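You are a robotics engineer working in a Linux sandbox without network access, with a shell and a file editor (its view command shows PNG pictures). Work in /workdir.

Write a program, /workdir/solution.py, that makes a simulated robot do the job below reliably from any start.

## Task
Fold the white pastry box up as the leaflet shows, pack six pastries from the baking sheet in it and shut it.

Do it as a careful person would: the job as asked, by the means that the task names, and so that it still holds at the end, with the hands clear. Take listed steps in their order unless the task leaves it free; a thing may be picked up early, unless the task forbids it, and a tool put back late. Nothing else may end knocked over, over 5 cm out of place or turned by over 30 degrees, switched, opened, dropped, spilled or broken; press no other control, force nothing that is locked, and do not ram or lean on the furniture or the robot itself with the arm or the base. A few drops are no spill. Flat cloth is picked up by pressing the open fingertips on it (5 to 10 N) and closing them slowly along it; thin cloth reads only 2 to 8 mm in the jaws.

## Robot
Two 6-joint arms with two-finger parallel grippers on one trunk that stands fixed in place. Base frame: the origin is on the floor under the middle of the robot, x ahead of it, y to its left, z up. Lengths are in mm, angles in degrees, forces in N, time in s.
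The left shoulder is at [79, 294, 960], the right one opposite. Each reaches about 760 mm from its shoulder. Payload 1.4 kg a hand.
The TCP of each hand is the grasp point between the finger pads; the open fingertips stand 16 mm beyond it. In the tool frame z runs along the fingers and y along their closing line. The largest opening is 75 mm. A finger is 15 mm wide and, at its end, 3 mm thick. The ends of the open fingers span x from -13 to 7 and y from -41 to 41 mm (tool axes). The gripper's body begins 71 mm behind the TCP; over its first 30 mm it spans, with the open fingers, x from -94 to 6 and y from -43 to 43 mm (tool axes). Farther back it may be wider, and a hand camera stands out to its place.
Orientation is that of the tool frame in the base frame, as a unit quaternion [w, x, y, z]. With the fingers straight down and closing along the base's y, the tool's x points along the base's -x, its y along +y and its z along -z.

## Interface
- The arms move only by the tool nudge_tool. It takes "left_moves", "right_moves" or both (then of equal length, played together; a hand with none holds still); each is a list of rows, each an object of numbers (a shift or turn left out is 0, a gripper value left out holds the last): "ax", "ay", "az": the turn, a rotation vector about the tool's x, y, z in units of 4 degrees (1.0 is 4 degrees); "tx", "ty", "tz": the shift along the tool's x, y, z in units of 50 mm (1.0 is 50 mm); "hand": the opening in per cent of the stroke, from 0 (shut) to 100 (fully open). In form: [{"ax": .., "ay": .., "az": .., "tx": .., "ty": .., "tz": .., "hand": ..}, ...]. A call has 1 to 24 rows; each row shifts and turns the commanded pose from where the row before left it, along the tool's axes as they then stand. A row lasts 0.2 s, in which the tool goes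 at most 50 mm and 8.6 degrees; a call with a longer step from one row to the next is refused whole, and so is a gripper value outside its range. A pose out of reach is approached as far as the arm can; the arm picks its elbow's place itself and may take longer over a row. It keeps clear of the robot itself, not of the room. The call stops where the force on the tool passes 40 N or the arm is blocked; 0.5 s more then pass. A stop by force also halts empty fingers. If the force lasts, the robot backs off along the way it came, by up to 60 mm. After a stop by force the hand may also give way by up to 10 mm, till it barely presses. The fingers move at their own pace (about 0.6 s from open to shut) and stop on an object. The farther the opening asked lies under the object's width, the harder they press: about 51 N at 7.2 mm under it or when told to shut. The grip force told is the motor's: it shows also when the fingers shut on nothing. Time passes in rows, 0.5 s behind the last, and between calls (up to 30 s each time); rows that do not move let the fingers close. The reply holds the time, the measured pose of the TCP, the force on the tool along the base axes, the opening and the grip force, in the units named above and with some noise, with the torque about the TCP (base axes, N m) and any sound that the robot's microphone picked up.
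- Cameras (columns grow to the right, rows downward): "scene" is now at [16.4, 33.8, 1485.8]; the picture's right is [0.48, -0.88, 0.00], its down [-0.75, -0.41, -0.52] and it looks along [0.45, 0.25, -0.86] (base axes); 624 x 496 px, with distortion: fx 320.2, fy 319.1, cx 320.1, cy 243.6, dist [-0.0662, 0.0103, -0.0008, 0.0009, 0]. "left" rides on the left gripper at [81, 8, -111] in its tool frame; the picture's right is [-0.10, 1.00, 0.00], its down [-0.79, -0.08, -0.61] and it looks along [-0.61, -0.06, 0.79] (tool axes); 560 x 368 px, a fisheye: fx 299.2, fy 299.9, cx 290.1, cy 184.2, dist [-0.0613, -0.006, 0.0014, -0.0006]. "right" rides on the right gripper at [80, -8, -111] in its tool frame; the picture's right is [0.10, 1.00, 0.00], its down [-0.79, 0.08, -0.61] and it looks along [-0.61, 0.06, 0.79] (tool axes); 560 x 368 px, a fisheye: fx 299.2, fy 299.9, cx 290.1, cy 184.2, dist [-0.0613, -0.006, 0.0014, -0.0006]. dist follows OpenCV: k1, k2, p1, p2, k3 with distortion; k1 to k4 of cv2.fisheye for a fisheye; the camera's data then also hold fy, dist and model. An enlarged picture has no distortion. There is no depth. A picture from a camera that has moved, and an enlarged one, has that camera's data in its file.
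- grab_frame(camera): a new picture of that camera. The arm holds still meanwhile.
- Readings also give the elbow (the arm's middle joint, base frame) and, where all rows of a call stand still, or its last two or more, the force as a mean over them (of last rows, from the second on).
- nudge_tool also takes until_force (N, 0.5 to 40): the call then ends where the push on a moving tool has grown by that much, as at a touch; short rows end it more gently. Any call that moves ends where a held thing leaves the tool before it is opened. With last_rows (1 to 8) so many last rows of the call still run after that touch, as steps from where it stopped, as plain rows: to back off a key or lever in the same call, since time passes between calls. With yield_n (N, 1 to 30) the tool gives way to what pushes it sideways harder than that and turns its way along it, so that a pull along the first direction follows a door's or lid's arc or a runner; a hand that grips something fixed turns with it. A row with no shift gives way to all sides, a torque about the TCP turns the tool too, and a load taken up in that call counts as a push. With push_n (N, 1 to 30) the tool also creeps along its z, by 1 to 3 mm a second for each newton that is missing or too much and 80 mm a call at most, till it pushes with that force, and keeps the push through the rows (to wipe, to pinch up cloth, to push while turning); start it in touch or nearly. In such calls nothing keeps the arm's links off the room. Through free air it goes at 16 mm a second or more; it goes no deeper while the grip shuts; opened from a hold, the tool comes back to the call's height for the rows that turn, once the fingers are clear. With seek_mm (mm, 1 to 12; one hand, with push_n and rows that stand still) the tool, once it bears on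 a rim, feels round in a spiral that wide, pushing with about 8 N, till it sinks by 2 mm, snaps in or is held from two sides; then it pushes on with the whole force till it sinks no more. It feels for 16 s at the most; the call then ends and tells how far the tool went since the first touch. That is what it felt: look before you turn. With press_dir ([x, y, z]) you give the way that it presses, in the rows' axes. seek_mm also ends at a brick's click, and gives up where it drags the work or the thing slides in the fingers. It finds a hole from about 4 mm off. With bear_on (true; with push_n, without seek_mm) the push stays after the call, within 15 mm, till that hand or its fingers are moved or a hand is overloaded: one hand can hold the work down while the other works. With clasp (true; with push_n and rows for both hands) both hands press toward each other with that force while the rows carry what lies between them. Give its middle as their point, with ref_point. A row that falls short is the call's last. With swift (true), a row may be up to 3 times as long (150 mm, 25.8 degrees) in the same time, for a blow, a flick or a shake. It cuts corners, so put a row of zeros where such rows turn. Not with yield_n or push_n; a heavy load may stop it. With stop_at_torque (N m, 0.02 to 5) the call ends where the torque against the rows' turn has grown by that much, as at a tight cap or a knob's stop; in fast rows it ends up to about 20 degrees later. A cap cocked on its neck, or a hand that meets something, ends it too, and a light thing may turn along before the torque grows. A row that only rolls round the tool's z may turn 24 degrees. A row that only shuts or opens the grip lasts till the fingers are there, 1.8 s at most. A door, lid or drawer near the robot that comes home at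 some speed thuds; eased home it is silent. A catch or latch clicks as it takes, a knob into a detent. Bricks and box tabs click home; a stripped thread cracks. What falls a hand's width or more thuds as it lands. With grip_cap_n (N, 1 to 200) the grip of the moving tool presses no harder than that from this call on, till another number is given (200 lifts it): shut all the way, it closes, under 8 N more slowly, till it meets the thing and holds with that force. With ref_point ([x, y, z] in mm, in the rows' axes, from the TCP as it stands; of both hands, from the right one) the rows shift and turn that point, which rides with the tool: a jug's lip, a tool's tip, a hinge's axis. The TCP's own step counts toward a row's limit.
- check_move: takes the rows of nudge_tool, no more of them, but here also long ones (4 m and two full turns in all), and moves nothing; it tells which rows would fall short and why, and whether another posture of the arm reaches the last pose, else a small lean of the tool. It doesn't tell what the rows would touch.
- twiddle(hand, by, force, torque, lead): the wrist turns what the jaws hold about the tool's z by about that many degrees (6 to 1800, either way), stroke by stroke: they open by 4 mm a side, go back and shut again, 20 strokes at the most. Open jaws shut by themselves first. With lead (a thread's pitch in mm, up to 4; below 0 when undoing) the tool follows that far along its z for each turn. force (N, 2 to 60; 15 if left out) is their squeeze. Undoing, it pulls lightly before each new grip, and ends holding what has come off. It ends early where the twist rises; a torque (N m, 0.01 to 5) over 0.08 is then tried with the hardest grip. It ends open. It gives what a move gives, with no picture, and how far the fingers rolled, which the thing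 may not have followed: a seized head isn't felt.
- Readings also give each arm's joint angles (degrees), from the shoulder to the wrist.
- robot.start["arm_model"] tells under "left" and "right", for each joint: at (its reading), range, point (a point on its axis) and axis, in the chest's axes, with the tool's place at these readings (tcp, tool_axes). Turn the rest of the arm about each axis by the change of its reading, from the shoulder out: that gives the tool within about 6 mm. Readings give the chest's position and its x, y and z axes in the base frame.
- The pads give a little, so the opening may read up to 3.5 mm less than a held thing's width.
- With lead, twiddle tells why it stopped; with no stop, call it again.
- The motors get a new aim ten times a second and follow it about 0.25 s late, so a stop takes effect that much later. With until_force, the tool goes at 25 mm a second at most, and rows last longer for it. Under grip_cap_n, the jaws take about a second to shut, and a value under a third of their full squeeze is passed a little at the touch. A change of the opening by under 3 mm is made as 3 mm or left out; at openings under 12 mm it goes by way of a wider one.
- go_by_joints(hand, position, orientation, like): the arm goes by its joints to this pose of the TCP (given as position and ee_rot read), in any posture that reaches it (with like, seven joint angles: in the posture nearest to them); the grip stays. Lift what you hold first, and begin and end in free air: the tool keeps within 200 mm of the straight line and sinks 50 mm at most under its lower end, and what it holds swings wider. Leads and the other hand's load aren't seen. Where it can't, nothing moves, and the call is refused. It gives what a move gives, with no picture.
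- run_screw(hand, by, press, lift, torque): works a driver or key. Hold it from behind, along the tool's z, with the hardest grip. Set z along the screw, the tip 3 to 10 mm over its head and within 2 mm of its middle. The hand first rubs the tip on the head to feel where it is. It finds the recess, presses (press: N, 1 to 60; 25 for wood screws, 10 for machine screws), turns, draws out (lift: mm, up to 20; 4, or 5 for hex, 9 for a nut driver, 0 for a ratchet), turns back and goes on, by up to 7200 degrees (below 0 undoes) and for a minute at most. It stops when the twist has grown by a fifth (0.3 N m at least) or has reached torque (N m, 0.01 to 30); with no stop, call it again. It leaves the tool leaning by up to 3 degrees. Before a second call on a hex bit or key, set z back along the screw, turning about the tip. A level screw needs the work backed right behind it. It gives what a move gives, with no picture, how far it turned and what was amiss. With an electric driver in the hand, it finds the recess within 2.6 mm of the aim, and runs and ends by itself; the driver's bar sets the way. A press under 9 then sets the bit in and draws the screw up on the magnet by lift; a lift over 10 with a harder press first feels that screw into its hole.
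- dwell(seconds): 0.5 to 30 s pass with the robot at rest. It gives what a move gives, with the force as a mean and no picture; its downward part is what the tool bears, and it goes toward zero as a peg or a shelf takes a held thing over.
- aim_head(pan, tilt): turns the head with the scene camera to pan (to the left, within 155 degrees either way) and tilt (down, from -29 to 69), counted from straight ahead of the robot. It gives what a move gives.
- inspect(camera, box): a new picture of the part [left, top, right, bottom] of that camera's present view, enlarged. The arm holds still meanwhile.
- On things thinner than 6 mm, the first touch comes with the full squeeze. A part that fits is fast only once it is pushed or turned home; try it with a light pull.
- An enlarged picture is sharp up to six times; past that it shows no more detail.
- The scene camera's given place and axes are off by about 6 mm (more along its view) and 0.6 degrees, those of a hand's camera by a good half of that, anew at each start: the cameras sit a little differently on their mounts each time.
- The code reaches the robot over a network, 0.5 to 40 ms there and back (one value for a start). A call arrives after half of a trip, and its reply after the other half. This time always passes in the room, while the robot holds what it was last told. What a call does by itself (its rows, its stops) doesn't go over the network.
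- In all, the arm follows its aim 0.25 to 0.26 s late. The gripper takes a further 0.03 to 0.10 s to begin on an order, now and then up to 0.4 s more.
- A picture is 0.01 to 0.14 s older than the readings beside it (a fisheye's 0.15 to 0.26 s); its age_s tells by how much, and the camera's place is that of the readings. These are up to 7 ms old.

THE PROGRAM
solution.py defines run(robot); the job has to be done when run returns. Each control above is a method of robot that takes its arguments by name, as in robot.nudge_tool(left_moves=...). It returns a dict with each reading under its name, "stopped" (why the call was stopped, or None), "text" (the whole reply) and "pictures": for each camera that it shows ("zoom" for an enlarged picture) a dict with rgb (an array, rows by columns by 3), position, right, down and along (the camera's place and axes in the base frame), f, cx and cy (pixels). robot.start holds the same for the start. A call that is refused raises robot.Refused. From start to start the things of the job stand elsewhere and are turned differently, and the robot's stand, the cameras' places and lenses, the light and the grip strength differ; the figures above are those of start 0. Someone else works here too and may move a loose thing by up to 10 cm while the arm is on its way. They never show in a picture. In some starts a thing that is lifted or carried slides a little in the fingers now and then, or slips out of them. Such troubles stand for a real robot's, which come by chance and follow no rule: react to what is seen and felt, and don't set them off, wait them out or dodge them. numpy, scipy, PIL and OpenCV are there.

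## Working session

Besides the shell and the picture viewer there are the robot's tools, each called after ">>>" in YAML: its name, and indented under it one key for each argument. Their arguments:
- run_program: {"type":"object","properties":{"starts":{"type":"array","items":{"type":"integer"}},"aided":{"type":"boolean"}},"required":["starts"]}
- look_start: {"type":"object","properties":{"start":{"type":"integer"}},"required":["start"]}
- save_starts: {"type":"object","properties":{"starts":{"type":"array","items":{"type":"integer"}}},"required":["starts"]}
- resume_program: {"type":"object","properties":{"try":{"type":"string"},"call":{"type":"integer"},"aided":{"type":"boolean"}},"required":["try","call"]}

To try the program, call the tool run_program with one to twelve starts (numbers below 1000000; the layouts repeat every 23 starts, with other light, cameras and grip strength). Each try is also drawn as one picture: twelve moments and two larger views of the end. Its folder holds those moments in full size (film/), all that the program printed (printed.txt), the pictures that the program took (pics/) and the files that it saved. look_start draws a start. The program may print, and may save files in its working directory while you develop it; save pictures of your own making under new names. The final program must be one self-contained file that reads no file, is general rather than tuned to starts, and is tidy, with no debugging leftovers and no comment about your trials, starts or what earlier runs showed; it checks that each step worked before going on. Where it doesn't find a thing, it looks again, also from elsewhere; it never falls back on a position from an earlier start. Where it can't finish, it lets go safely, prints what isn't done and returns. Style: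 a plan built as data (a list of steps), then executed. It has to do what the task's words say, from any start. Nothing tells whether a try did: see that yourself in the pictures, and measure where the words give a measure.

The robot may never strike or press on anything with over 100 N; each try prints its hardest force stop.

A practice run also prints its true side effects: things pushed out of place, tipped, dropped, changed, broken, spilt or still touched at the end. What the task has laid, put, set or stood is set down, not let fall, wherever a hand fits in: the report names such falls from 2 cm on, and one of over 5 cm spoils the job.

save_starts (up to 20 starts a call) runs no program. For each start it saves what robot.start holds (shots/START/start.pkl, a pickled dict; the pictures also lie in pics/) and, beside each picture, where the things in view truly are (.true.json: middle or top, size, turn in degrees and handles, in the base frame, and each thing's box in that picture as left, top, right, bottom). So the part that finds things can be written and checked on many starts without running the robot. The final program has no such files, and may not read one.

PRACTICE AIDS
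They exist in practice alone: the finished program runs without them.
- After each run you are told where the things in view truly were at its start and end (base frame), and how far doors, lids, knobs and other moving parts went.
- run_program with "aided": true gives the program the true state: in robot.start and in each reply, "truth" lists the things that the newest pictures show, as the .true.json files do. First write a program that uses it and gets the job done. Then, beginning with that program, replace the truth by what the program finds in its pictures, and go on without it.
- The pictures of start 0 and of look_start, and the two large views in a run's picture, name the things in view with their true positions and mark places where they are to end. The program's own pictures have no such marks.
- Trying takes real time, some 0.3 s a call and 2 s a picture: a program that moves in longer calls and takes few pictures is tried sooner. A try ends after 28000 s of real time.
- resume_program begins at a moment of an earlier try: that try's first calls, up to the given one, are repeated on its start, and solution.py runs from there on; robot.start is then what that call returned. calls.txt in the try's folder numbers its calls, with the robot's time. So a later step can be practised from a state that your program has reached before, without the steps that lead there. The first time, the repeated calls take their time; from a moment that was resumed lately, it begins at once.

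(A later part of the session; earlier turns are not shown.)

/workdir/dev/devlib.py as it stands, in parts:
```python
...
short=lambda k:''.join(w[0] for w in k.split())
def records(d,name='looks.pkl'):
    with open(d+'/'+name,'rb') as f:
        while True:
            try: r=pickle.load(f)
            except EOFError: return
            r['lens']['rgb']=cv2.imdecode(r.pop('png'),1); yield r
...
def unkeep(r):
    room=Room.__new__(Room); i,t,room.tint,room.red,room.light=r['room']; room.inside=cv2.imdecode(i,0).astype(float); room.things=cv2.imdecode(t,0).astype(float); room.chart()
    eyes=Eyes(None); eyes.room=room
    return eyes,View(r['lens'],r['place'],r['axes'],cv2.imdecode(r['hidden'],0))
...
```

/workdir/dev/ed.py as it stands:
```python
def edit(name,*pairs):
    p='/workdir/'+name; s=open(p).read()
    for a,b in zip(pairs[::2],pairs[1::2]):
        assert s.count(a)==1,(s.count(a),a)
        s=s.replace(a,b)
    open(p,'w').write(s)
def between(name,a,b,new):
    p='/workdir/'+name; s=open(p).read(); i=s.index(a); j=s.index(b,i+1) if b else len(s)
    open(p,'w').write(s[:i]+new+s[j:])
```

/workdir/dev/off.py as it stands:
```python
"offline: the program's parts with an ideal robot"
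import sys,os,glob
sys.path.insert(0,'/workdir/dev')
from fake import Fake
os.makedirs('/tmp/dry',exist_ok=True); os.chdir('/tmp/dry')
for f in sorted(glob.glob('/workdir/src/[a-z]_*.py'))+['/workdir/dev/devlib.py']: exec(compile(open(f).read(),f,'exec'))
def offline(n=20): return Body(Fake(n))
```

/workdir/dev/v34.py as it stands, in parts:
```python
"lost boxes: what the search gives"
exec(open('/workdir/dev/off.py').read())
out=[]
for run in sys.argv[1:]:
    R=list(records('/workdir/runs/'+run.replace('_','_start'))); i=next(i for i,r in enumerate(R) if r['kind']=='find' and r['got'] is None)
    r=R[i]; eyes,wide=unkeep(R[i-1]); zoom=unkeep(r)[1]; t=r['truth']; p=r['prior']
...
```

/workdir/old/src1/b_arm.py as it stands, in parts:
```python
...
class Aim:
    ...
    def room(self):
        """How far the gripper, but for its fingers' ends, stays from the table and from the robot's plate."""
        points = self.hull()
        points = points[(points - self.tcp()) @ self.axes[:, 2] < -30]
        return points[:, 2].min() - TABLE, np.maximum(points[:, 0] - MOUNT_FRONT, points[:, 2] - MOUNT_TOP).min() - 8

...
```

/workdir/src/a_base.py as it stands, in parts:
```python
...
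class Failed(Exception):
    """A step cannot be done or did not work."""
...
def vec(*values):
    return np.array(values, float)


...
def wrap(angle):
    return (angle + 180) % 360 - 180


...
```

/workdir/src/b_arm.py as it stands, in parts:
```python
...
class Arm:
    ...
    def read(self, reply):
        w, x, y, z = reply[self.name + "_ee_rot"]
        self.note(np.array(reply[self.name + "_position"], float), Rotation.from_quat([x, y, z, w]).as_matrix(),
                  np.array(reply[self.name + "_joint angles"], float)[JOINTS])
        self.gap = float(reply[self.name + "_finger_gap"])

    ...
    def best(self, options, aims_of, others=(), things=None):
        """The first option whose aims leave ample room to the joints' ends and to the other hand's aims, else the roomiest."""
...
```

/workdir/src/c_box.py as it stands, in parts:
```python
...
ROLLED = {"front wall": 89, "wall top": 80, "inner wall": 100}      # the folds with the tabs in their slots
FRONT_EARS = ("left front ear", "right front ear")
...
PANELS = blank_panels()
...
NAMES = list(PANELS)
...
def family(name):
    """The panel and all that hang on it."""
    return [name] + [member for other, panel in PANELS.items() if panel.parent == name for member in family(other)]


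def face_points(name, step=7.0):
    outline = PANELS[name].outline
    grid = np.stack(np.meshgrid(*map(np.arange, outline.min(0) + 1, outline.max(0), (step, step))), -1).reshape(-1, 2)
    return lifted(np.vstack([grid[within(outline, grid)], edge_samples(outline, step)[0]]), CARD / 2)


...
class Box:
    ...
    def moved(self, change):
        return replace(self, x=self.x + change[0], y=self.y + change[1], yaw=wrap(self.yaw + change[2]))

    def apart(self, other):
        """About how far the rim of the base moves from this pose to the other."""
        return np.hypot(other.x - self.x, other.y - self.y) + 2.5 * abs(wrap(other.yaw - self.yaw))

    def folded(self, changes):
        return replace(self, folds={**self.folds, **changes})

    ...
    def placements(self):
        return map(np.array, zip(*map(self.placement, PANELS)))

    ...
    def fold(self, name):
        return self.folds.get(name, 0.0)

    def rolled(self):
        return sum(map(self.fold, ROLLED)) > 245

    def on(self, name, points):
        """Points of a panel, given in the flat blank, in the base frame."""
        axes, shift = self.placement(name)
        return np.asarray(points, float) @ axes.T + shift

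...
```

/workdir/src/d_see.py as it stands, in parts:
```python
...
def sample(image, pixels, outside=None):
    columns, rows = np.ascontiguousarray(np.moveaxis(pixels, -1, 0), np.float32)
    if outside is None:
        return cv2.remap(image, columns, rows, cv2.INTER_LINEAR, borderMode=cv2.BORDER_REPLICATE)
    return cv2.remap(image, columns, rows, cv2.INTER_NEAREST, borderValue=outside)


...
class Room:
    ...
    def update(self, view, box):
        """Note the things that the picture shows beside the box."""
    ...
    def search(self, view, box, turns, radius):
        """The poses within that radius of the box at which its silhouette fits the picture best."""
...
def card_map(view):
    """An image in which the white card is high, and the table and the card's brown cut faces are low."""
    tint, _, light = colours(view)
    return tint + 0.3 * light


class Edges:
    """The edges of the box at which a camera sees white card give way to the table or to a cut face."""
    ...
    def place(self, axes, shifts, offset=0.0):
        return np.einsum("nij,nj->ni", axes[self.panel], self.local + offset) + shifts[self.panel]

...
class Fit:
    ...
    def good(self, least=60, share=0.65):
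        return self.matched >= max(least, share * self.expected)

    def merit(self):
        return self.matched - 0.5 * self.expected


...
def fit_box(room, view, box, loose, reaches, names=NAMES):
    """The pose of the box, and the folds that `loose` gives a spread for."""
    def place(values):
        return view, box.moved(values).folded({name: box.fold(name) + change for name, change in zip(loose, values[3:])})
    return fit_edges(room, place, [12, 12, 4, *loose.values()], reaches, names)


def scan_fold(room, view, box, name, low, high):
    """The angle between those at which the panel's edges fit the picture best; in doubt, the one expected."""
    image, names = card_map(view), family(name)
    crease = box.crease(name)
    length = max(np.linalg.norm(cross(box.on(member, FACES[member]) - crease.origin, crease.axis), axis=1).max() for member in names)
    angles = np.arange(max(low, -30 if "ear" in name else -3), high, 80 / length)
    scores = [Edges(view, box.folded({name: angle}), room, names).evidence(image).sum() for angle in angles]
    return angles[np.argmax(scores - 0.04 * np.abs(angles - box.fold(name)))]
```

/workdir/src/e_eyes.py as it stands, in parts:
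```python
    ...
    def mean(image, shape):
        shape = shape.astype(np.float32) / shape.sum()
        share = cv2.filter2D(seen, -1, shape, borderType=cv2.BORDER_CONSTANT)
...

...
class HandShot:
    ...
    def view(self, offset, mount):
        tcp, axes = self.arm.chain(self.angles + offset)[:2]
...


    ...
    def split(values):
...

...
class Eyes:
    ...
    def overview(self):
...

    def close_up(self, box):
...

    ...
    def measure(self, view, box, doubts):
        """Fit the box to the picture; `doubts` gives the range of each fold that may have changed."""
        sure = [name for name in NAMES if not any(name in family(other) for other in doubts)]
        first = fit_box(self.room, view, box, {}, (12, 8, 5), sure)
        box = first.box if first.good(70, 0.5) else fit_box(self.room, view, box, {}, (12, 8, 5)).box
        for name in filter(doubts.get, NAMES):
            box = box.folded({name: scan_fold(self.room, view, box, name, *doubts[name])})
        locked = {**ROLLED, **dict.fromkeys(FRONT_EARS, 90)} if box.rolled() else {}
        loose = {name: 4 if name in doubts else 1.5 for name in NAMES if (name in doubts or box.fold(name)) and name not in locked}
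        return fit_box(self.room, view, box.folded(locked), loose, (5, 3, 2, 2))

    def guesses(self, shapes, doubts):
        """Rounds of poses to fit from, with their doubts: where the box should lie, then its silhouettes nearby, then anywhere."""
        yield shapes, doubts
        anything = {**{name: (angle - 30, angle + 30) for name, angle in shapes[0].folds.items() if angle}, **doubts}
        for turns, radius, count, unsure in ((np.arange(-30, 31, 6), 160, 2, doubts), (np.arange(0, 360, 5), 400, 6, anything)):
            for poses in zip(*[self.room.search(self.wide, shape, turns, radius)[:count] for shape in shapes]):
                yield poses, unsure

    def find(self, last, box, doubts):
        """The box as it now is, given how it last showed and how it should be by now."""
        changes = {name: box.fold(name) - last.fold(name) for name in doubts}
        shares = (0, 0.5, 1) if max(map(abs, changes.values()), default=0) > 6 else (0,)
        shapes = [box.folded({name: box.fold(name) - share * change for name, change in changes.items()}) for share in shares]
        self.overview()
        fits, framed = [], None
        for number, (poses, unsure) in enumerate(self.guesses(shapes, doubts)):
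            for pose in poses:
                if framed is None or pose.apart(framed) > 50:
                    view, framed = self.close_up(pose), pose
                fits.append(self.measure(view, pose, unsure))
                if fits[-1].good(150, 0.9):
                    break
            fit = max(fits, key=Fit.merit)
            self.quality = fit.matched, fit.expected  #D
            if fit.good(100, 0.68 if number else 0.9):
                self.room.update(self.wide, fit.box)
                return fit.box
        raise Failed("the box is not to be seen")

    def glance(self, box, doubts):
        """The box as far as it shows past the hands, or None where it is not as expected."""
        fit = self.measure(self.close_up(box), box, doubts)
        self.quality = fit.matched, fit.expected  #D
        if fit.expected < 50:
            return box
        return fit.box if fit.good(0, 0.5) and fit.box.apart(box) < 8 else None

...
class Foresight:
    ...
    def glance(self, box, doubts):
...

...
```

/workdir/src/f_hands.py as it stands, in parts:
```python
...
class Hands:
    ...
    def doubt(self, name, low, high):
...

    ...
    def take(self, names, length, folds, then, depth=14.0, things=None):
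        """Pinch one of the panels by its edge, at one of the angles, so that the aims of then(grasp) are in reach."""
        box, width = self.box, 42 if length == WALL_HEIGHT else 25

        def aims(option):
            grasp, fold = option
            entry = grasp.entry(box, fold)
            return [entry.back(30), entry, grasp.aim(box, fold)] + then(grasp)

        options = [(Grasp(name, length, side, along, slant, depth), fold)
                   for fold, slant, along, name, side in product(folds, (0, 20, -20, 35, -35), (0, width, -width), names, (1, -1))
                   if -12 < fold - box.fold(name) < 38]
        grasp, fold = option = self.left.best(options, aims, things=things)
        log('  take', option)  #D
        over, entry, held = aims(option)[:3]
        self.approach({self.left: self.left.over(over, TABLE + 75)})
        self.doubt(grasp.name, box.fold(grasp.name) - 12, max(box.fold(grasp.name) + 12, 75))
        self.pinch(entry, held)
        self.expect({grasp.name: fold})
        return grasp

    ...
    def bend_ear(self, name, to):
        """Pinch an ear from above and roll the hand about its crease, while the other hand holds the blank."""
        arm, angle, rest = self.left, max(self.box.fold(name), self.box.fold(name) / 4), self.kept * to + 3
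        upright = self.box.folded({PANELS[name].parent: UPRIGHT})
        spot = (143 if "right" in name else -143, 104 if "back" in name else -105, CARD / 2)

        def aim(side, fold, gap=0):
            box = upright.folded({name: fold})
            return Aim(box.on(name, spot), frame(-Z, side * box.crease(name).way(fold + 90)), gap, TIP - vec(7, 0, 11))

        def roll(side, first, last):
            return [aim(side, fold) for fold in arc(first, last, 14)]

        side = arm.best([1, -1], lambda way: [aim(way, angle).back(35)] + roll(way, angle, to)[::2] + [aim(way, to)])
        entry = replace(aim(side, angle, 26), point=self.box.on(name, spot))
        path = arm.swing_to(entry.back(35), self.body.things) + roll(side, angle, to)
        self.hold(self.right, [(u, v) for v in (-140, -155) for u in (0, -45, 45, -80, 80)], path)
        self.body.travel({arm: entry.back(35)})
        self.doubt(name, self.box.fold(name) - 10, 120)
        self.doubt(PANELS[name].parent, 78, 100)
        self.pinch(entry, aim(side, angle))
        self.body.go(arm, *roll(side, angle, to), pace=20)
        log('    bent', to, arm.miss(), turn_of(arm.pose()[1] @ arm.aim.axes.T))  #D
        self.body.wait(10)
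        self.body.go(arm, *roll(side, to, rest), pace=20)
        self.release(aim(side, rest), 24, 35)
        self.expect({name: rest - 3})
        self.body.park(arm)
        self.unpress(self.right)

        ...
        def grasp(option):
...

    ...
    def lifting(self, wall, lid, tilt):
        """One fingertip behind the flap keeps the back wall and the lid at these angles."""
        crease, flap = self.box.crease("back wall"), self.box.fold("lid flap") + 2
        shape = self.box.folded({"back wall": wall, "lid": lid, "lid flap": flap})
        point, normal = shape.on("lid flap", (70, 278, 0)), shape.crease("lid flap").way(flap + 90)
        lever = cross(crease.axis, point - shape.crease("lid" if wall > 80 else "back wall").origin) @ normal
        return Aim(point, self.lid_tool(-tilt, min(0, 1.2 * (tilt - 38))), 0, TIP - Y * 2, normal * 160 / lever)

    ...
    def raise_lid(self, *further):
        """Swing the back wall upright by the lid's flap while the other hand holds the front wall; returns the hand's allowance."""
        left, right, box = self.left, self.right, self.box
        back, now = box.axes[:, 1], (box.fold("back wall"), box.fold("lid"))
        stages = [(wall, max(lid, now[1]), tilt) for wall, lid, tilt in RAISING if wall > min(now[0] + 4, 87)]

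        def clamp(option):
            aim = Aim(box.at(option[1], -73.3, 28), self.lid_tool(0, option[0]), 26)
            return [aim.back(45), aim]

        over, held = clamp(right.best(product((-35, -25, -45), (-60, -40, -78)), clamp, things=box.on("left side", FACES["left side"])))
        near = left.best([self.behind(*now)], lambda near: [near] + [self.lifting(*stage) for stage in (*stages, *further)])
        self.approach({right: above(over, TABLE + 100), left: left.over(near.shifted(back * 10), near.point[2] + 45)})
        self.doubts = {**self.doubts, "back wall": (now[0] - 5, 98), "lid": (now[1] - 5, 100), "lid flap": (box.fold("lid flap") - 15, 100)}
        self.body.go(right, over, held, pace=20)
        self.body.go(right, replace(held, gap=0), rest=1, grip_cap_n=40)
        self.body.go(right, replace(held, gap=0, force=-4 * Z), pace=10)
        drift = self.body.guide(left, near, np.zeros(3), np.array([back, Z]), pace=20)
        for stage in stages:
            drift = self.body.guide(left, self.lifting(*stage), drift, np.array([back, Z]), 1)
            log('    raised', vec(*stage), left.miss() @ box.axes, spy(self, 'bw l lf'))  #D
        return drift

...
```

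View /tmp/m.png

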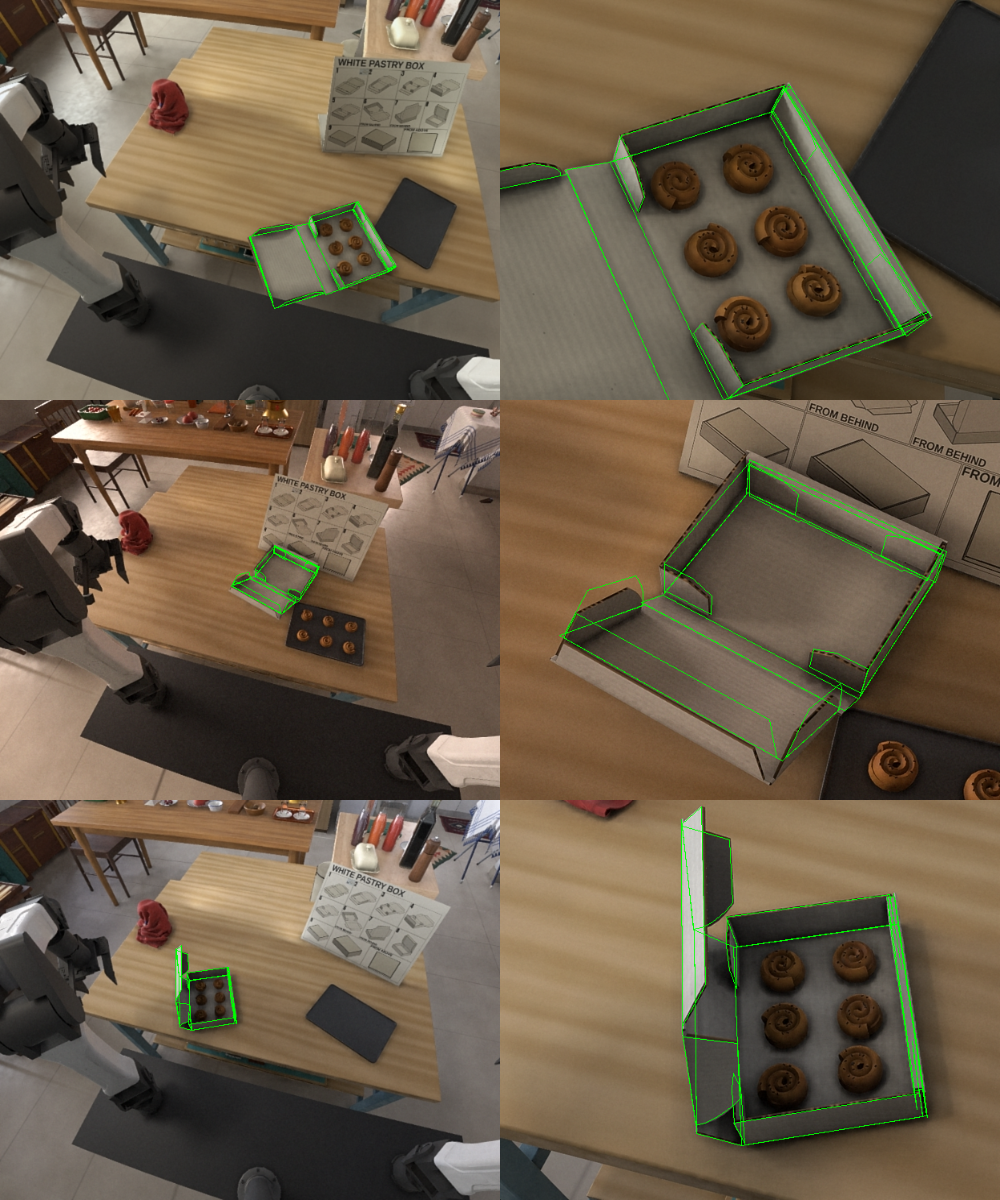

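```bash
cd /workdir; cat > /tmp/e.py <<'E'
exec(open('/workdir/dev/ed.py').read())
edit('src/d_see.py','''def scan_fold(room''','''def scan_pose(room, view, box, names):
    """The pose near the box's at which the edges of these panels fit the picture best."""
    image, steps = cv2.GaussianBlur(card_map(view), (0, 0), 1.2), np.arange(-45, 46, 2.5)
    shifts, found = np.array(list(product(steps, steps, [0]))), [(0, box)]
    for angle in range(-12, 13, 2):
        pose = box.moved((0, 0, angle))
        edges = Edges(view, pose, room, names)
        if len(edges.panel) > 20:
            pixels = view.pixels(edges.place(*pose.placements()) + shifts[:, None])
            inner, outer = (sample(image, pixels + side * edges.across) for side in (-2.5, 2.5))
            fit = np.clip((inner - outer) / 0.2, 0, 1).mean(1)
            found.append((fit.max(), pose.moved(shifts[fit.argmax()])))
    return max(found, key=lambda item: item[0])[1]


def scan_fold(room''')
edit('src/e_eyes.py','''        sure = [name for name in NAMES if not any(name in family(other) for other in doubts)]
        first = fit_box(self.room, view, box, {}, (12, 8, 5), sure)
''','''        first = fit_box(self.room, view, box, {}, (12, 8, 5), apart_from(doubts))
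''','''                fits.append(self.measure(view, pose, unsure))
''','''                starts = [pose] + ([scan_pose(self.room, view, pose, apart_from(doubts))] if number else [])
                fits.append(max((self.measure(view, start, unsure) for start in starts), key=Fit.merit))
''')
edit('src/c_box.py','''def face_points(''','''def apart_from(names):
    """The panels that do not move with any of these."""
    return [name for name in NAMES if not any(name in family(other) for other in names)]


def face_points(''')
edit('src/f_hands.py','''"lid flap": (box.fold("lid flap") - 15, 100)}''','''"lid flap": (10, 100)}''')
E
python3 /tmp/e.py; cat > dev/v35.py <<'E'
"re-finding a displaced box: the recorded views with a wrong prior pose"
exec(open('/workdir/dev/off.py').read())
import time
rnd=np.random.default_rng(0)
for d in sys.argv[2:]:
    R=list(records('/workdir/runs/'+d.replace('_','_start'))); idx=[i for i,r in enumerate(R) if r['kind']=='find' and R[i-1]['kind']=='wide']
    lost=[i for i in idx if R[i]['got'] is None][:1]; ok=0; n=0; T=0
    for i in ([i for i in idx if R[i]['got'] is not None][::int(sys.argv[1])] if int(sys.argv[1]) else [])+lost:
        r=R[i]; eyes,view=unkeep(r); wide=unkeep(R[i-1])[1]; eyes.overview=lambda:wide; eyes.wide=wide; eyes.close_up=lambda b:view
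        t=r['truth']; a=rnd.uniform(0,6.28); ch=vec(90*np.cos(a),90*np.sin(a),rnd.uniform(-20,20))*(i not in lost); t0=time.time()
        doubts=dict(r['doubts'])
        if 'lid flap' in doubts and i in lost: doubts['lid flap']=(10,100)
        try: b=eyes.raw_find(r['last'].moved(ch),r['prior'].moved(ch),doubts)
        except Failed: b=None
        e={k:b.fold(k)-t.fold(k) for k in r['fresh'] if k in PANELS} if b else {}
        bad=b is None or b.apart(t)>7 or any(abs(v)>(12 if k in ROLLED else 5) for k,v in e.items()); n+=1; ok+=not bad; T+=time.time()-t0
        if bad or i in lost: print(' ',d,r['n'],f'{time.time()-t0:.0f}s',eyes.quality,b and vec(b.x-t.x,b.y-t.y,wrap(b.yaw-t.yaw)),{short(k):round(v) for k,v in e.items() if abs(v)>3},flush=True)
    print(d,ok,'of',n,'mean time',round(T/n,1),flush=True)
E
export OMP_NUM_THREADS=1; (python3 dev/v35.py 3 069_11 069_1 > /tmp/oa 2>&1 & (python3 dev/v35.py 0 067_20; python3 dev/v35.py 3 069_3 069_4) > /tmp/ob 2>&1; wait); cat /tmp/oa /tmp/ob
```

```text
  069_11 723 6s (169, 211) [ 0.6 -0.3  0.1] {}
069_11 14 of 14 mean time 1.8
  069_1 576 7s (343, 408) [-2.9  2.7  0.3] {}
069_1 12 of 12 mean time 2.1
  067_20 963 14s (324, 393) [ 0.   0.7 -0.2] {}
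067_20 1 of 1 mean time 14.1
069_3 16 of 16 mean time 1.5
  069_4 171 1s (283, 331) [ 0.5 -0.5 -0.1] {'ls': -18}
  069_4 232 1s (327, 422) [ 0.5 -0.8 -0. ] {'lbe': 16, 'ls': 9}
  069_4 698 21s (0, 0) None {}
069_4 11 of 14 mean time 4.0
```

```bash
cd /workdir; W=150 dev/lg 069_4 4 9 | grep -v "hold\|pose" | head -60; cat > dev/v36.py <<'E'
"finds with the got (red) and true (green) outlines"
exec(open('/workdir/dev/off.py').read())
out=[]
for a in sys.argv[1:]:
    run,ns=a.split(':'); R=[r for r in records('/workdir/runs/'+run.replace('_','_start')) if r['kind'] in('find','glance','spy')]
    for n in map(int,ns.split(',')):
        r=min(R,key=lambda r:abs(r['n']-n)); eyes,v=unkeep(r); im=cv2.resize(v.rgb,None,fx=2,fy=2,interpolation=cv2.INTER_CUBIC); raw=im.copy()
        for b,c in ((r.get('got'),(255,0,0)),(r['truth'],(0,255,0))):
            if b:
                for p in Edges(v,b,eyes.room).pixels: cv2.circle(im,tuple((p*2+.5).round().astype(int).tolist()),1,c,-1)
        out+=[cv2.resize(raw,(750,596),interpolation=cv2.INTER_AREA),cv2.resize(im,(750,596),interpolation=cv2.INTER_AREA)]
cv2.imwrite('/tmp/m.png',np.vstack([np.hstack(out[i:i+2]) for i in range(0,len(out),2)])[...,::-1])
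E
python3 dev/v36.py 069_4:171,232
```

```text
== 4 fold the left side up (call 102)
 take ('left side', 43.1, -1, 0, 0=14.0), 75)
 pinch 2.3 [-4.3 -5.3 0.4] [-0.1 1.3 0.1]
 bent 131.6 131.6 [-4.2 -5.9 1.2] [-1.1 0.3 -0.2]
[117 187s] q271/272 [ 390. 287.5 -103.8] ls=77 lfe=0 lbe=1 | err [-0.3 0.3 -0.3] 
 take ('left side', 43.1, -1, 0, 0=14.0), 89)
 pinch 2.6 [-1. 2.1 -2.7] [ 0.2 -0.4 1.2]
 bent 151.2 151.2 [-1.3 2.2 2. ] [-0.9 0.2 0.8]
[132 216s] q299/303 [ 390.4 286.5 -104.1] ls=88 lfe=-15 lbe=-14 | err [-0.1 0.2 0. ] 
== 5 fold the right side up (call 132)
 take ('right side', 43.1, 1, 0, 0=14.0), 65)
 pinch 2.3 [-0.2 6.7 1.6] [-0.7 -1.4 -0.2]
 bent 152.3 152.3 [-0.8 1.7 -0.1] [ 1.4 -0.2 -1.7]
[147 252s] q341/402 [ 391.5 288.1 -103.8] rs=88 rfe=-14 rbe=-14 | err [ 0.1 0.1 -0.2] ls+15 WRONG rfe=-14 ls=74 lfe=-14 lbe=-15
== 6 fold the right back ear in (call 147)
 take ('left side', 43.1, -1, 0, 0=14.0), 89)
 pinch 0.0 [ 2.9 8.4 11.3] [ 0.3 -1.5 -4.9]
FAILED fold the right back ear in the fingers missed the card
[158 268s] q398/404 [ 391.4 285.1 -103.7] ls=71 | err [ 0.1 -0.1 -0.2] 
 take ('left side', 43.1, -1, 0, 0=14.0), 89)
 pinch 2.3 [-0.5 -1.6 -0.4] [ 0.4 0.1 -0.3]
[171 286s] q283/331 [406.8 259.7 -12.3] ls=70 | err [ 0.5 -0.5 -0.1] ls-18 WRONG rbe=-14 ls=88 lbe=-14
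 pinch 2.6 [ 0.6 0.8 -5.1] [-1. -0.5 1.8]
 bent 150.6 [ 0.7 1.5 -4.6] [ 0.6 -0.3 -0.3]
[192 337s] q283/330 [407.5 259.8 -12.5] rs=88 rbe=89 | err [ 0.4 -0.7 0.1] ls-18 WRONG rbe=90 ls=88 lbe=-14
== 7 fold the right front ear in (call 192)
 pinch 2.3 [ 0.1 -0.2 -3.4] [-0.2 0.2 1.2]
 bent 150.6 [-1.2 0.2 -4.5] [-0.2 -0.2 -0.1]
[215 395s] q300/347 [408.3 260.9 -12.5] rs=88 rfe=91 | err [ 0.8 -0.7 -0.1] ls-18 WRONG rbe=89 ls=88 lbe=-14
== 8 fold the left back ear in (call 215)
 pinch 0.0 [-20.7 1. 5.7] [ 3.5 -1.6 -6.9]
FAILED fold the left back ear in the fingers missed the card
[232 425s] q327/422 [408. 260.8 -12.5] ls=80 lbe=2 | err [ 0.5 -0.8 -0. ] lbe+16 ls+9 WRONG rbe=89 ls=71 lbe=-14
 pinch 2.3 [-2. -4.3 -1.9] [-0.1 0.8 1.8]
 bent 150.6 [-1.1 5.1 0. ] [ 1.6 -0.4 2.6]
[253 473s] q423/429 [407.3 261.9 -12.3] ls=89 lbe=88 | err [ 0.3 -0.5 -0.2] 
== 9 fold the left front ear in (call 253)
 take ('left side', 43.1, -1, 0, 0=14.0), 89)
 pinch 2.3 [-3.9 -0.1 -3.8] [-0.5 0.7 4.1]
[266 490s] q390/397 [422. 245.1 -28.4] ls=89 | err [-0.4 -0.7 -0.2] 
 pinch 2.3 [-0.9 -1.8 -1.3] [-0.1 0.1 0.7]
 bent 150.6 [ 0. -0.1 -0.4] [ 0.2 -0.1 -0.1]
[288 542s] q394/404 [420.1 246. -27.7] ls=90 lfe=90 | err [ 0. -0.2 -0.2] 
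```

View /tmp/m.png

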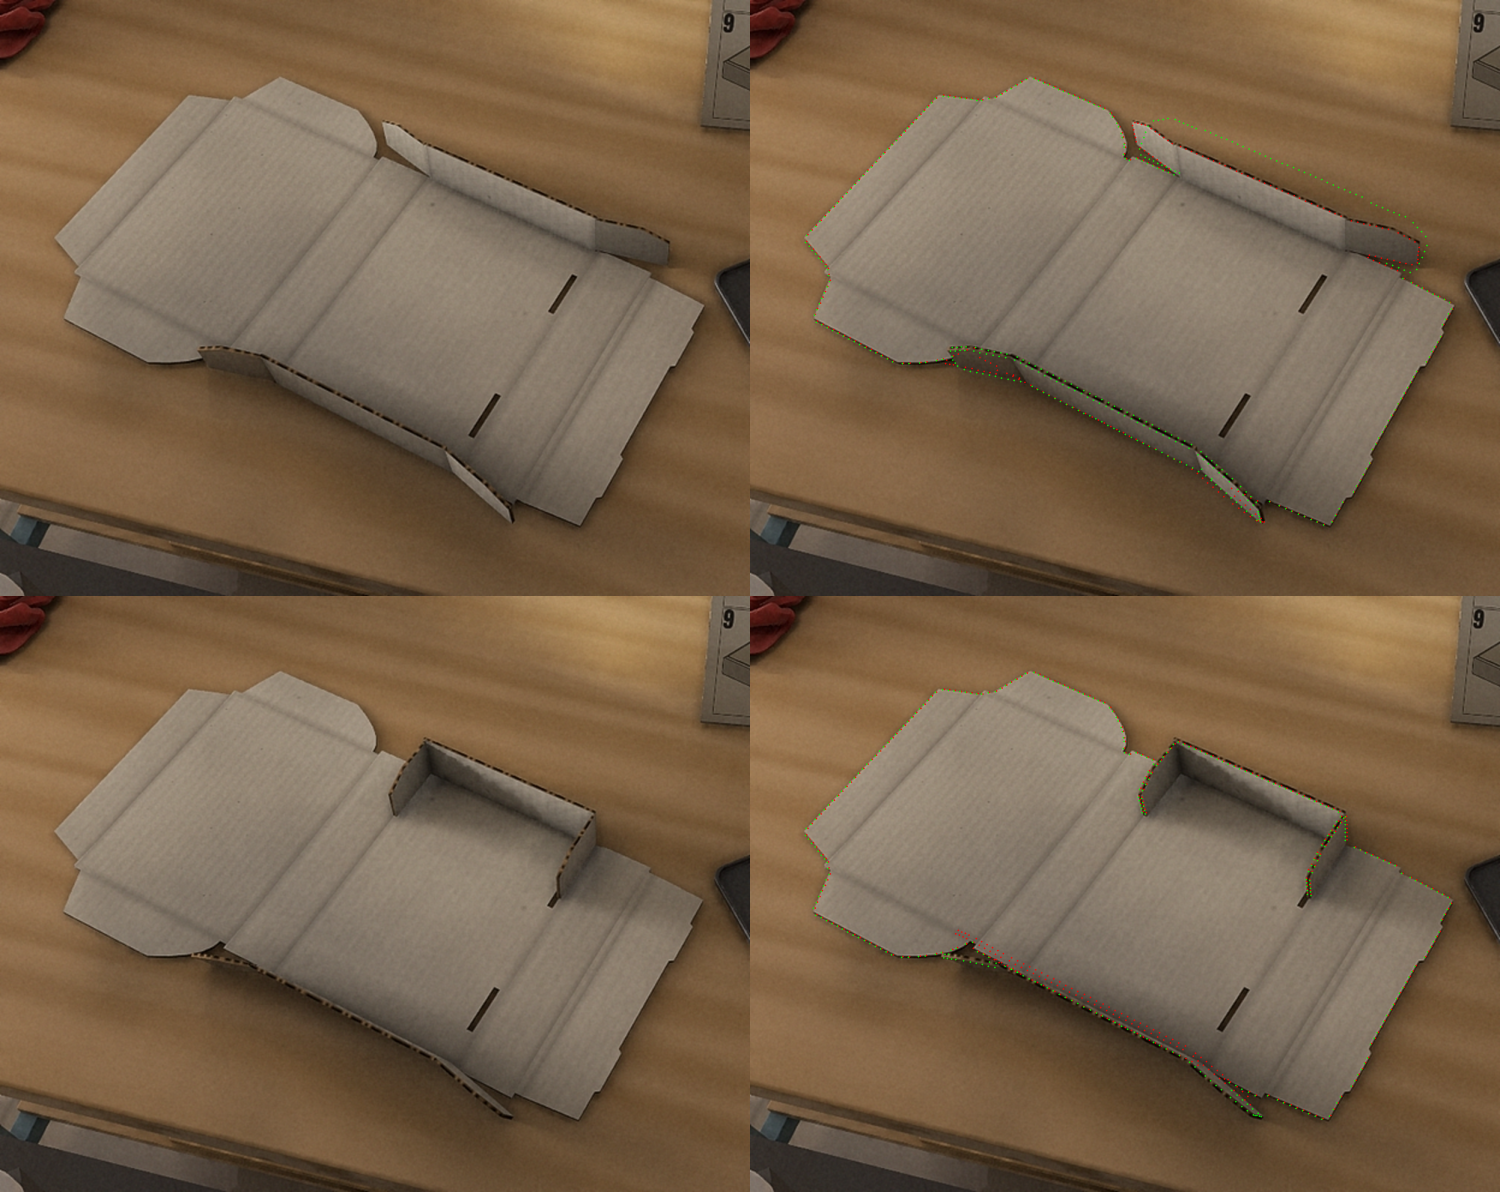

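```bash
cd /workdir; export OMP_NUM_THREADS=1; (python3 dev/v22.py 069_11 069_1 066_20 > /tmp/oa 2>&1 & python3 dev/v22.py 069_3 069_4 063_20 > /tmp/ob 2>&1; wait); cat /tmp/oa /tmp/ob | grep "BAD\|workdir" | cut -c1-140; cat > /tmp/e.py <<'E'
exec(open('/workdir/dev/ed.py').read())
between('src/e_eyes.py','    def guesses(self','    def glance(self','''    def guesses(self, shapes):
        """Rounds of poses to fit from: where the box should lie, then its silhouettes nearby, then anywhere."""
        yield shapes
        for turns, radius, count in ((np.arange(-30, 31, 6), 160, 2), (np.arange(0, 360, 5), 400, 6)):
            yield from zip(*[self.room.search(self.wide, shape, turns, radius)[:count] for shape in shapes])

    def remeasure(self, fit):
        """The fit, or a clearly better one in which any of the folds has changed."""
        folds = {name: (angle - 30, angle + 30) for name, angle in fit.box.folds.items() if angle and name not in fit.box.locked()}
        other = self.measure(fit.view, fit.box, folds)
        return other if other.merit() > fit.merit() + 6 else fit

    def find(self, last, box, doubts):
        """The box as it now is, given how it last showed and how it should be by now."""
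        changes = {name: box.fold(name) - last.fold(name) for name in doubts}
        shares = (0, 0.5, 1) if max(map(abs, changes.values()), default=0) > 6 else (0,)
        shapes = [box.folded({name: box.fold(name) - share * change for name, change in changes.items()}) for share in shares]
        self.overview()
        best = framed = None
        for number, poses in enumerate(self.guesses(shapes)):
            fits = []
            for pose in poses:
                if framed is None or pose.apart(framed) > 50:
                    view, framed = self.close_up(pose), pose
                starts = [pose] + ([scan_pose(self.room, view, pose, apart_from(doubts))] if number else [])
                fits += [self.measure(view, start, doubts) for start in starts]
                if max(fits, key=Fit.merit).good(150, 0.9):
                    break
            fit = max(fits, key=Fit.merit)
            fit = fit if fit.good(150, 0.95) else self.remeasure(fit)
            best = max(fit, best or fit, key=Fit.merit)
            self.quality = best.matched, best.expected  #D
            if best.good(100, 0.68 if number else 0.9):
                self.room.update(self.wide, best.box)
                return best.box
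        raise Failed("the box is not to be seen")

''')
edit('src/e_eyes.py','''        locked = {**ROLLED, **dict.fromkeys(FRONT_EARS, 90)} if box.rolled() else {}
''','''        locked = box.locked()
''')
edit('src/c_box.py','''    def on(self, name''','''    def locked(self):
        """The folds that the rolled front wall keeps as they are."""
        return {**ROLLED, **dict.fromkeys(FRONT_EARS, 90)} if self.rolled() else {}

    def on(self, name''')
edit('src/f_hands.py','''max(box.fold(grasp.name) + 12, 75))''','''max(box.fold(grasp.name) + 12, fold + 8, 75))''','''self.doubt(PANELS[name].parent, 78, 100)''','''self.doubt(PANELS[name].parent, 62, 100)''')
E
python3 /tmp/e.py; echo NEW; (python3 dev/v22.py 069_11 069_1 066_20 > /tmp/oa 2>&1 & python3 dev/v22.py 069_3 069_4 063_20 > /tmp/ob 2>&1; wait); cat /tmp/oa /tmp/ob | grep "BAD\|workdir\|Err" | cut -c1-140
```

```text
/workdir/runs/069_start11 44 [76. 80. 91.] time [ 0.7 17.1]
/workdir/runs/069_start1 48 [84. 85. 94.] time [ 0.3 19.5]
/workdir/runs/066_start20 13 [80. 81. 87.] time [1.1 1.3]
/workdir/runs/069_start3 47 [79. 89. 92.] time [0.3 6.1]
147 3.4s q341/402=0.85 err [ 0.1  0.1 -0.2] ls+15 BAD rs=88 rfe=-14 rbe=-14
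171 0.8s q283/331=0.85 err [ 0.5 -0.5 -0.1] ls-18 BAD ls=70
192 3.4s q283/330=0.86 err [ 0.4 -0.7  0.1] ls-18 BAD rbe=89 rs=88
215 3.5s q300/347=0.86 err [ 0.8 -0.7 -0.1] ls-18 BAD rfe=91 rs=88
232 1.1s q327/422=0.77 err [ 0.5 -0.8 -0. ] lbe+16 ls+9 BAD lbe=2 ls=80
698 28.4s q0/0=0.00 BAD 
705 29.2s q0/0=0.00 BAD 
713 31.0s q0/0=0.00 BAD 
720 31.8s q0/0=0.00 BAD 
728 32.2s q0/0=0.00 BAD 
/workdir/runs/069_start4 38 [71. 85. 92.] time [ 0.6 17.8]
/workdir/runs/063_start20 50 [86. 88. 94.] time [ 0.4 19.9]
NEW
Still running in the background as job /tmp/bash_jobs.1000/ec21ead70ac1 (pid 14386).
```

```bash
cd /workdir; cat /tmp/oa /tmp/ob | grep "BAD\|workdir\|Err" | cut -c1-140; grep -h "q[0-9]" /tmp/oa | head -30 | cut -c1-100
```

```text
/workdir/runs/069_start11 44 [77. 80. 91.] time [ 1.7 24.1]
/workdir/runs/069_start1 48 [83. 85. 94.] time [ 1.  23.9]
/workdir/runs/066_start20 13 [81. 82. 88.] time [3.3 3.5]
/workdir/runs/069_start3 47 [88. 89. 93.] time [ 1.7 10.3]
698 19.8s q0/0=0.00 BAD 
705 20.5s q0/0=0.00 BAD 
713 20.5s q0/0=0.00 BAD 
720 19.1s q0/0=0.00 BAD 
728 19.4s q0/0=0.00 BAD 
/workdir/runs/069_start4 38 [84. 87. 96.] time [0.9 7.7]
/workdir/runs/063_start20 50 [86. 88. 94.] time [ 1.1 20.2]
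708 4.1s q248/311=0.80 err [-0.   0.   0.4]   
723 10.7s q168/211=0.80 err [ 0.6 -0.3  0.1]   
732 10.2s q162/211=0.77 err [ 0.5 -0.3  0.1]   
741 9.5s q164/212=0.77 err [ 0.6 -0.3  0.1]   
750 8.6s q168/212=0.79 err [ 0.5 -0.3  0.1]   
759 9.0s q163/212=0.77 err [ 0.6 -0.3  0.1]   
```

```bash
cd /workdir; dev/mk 'G.help=False; G.most=1300'; OMP_NUM_THREADS=1 python3 dev/fake.py 1 | tail -1
```

```text
built
1 pastries 6 DONE 498 calls 1070 s; cpu 45 failed 0 !! 0 carries 13
```

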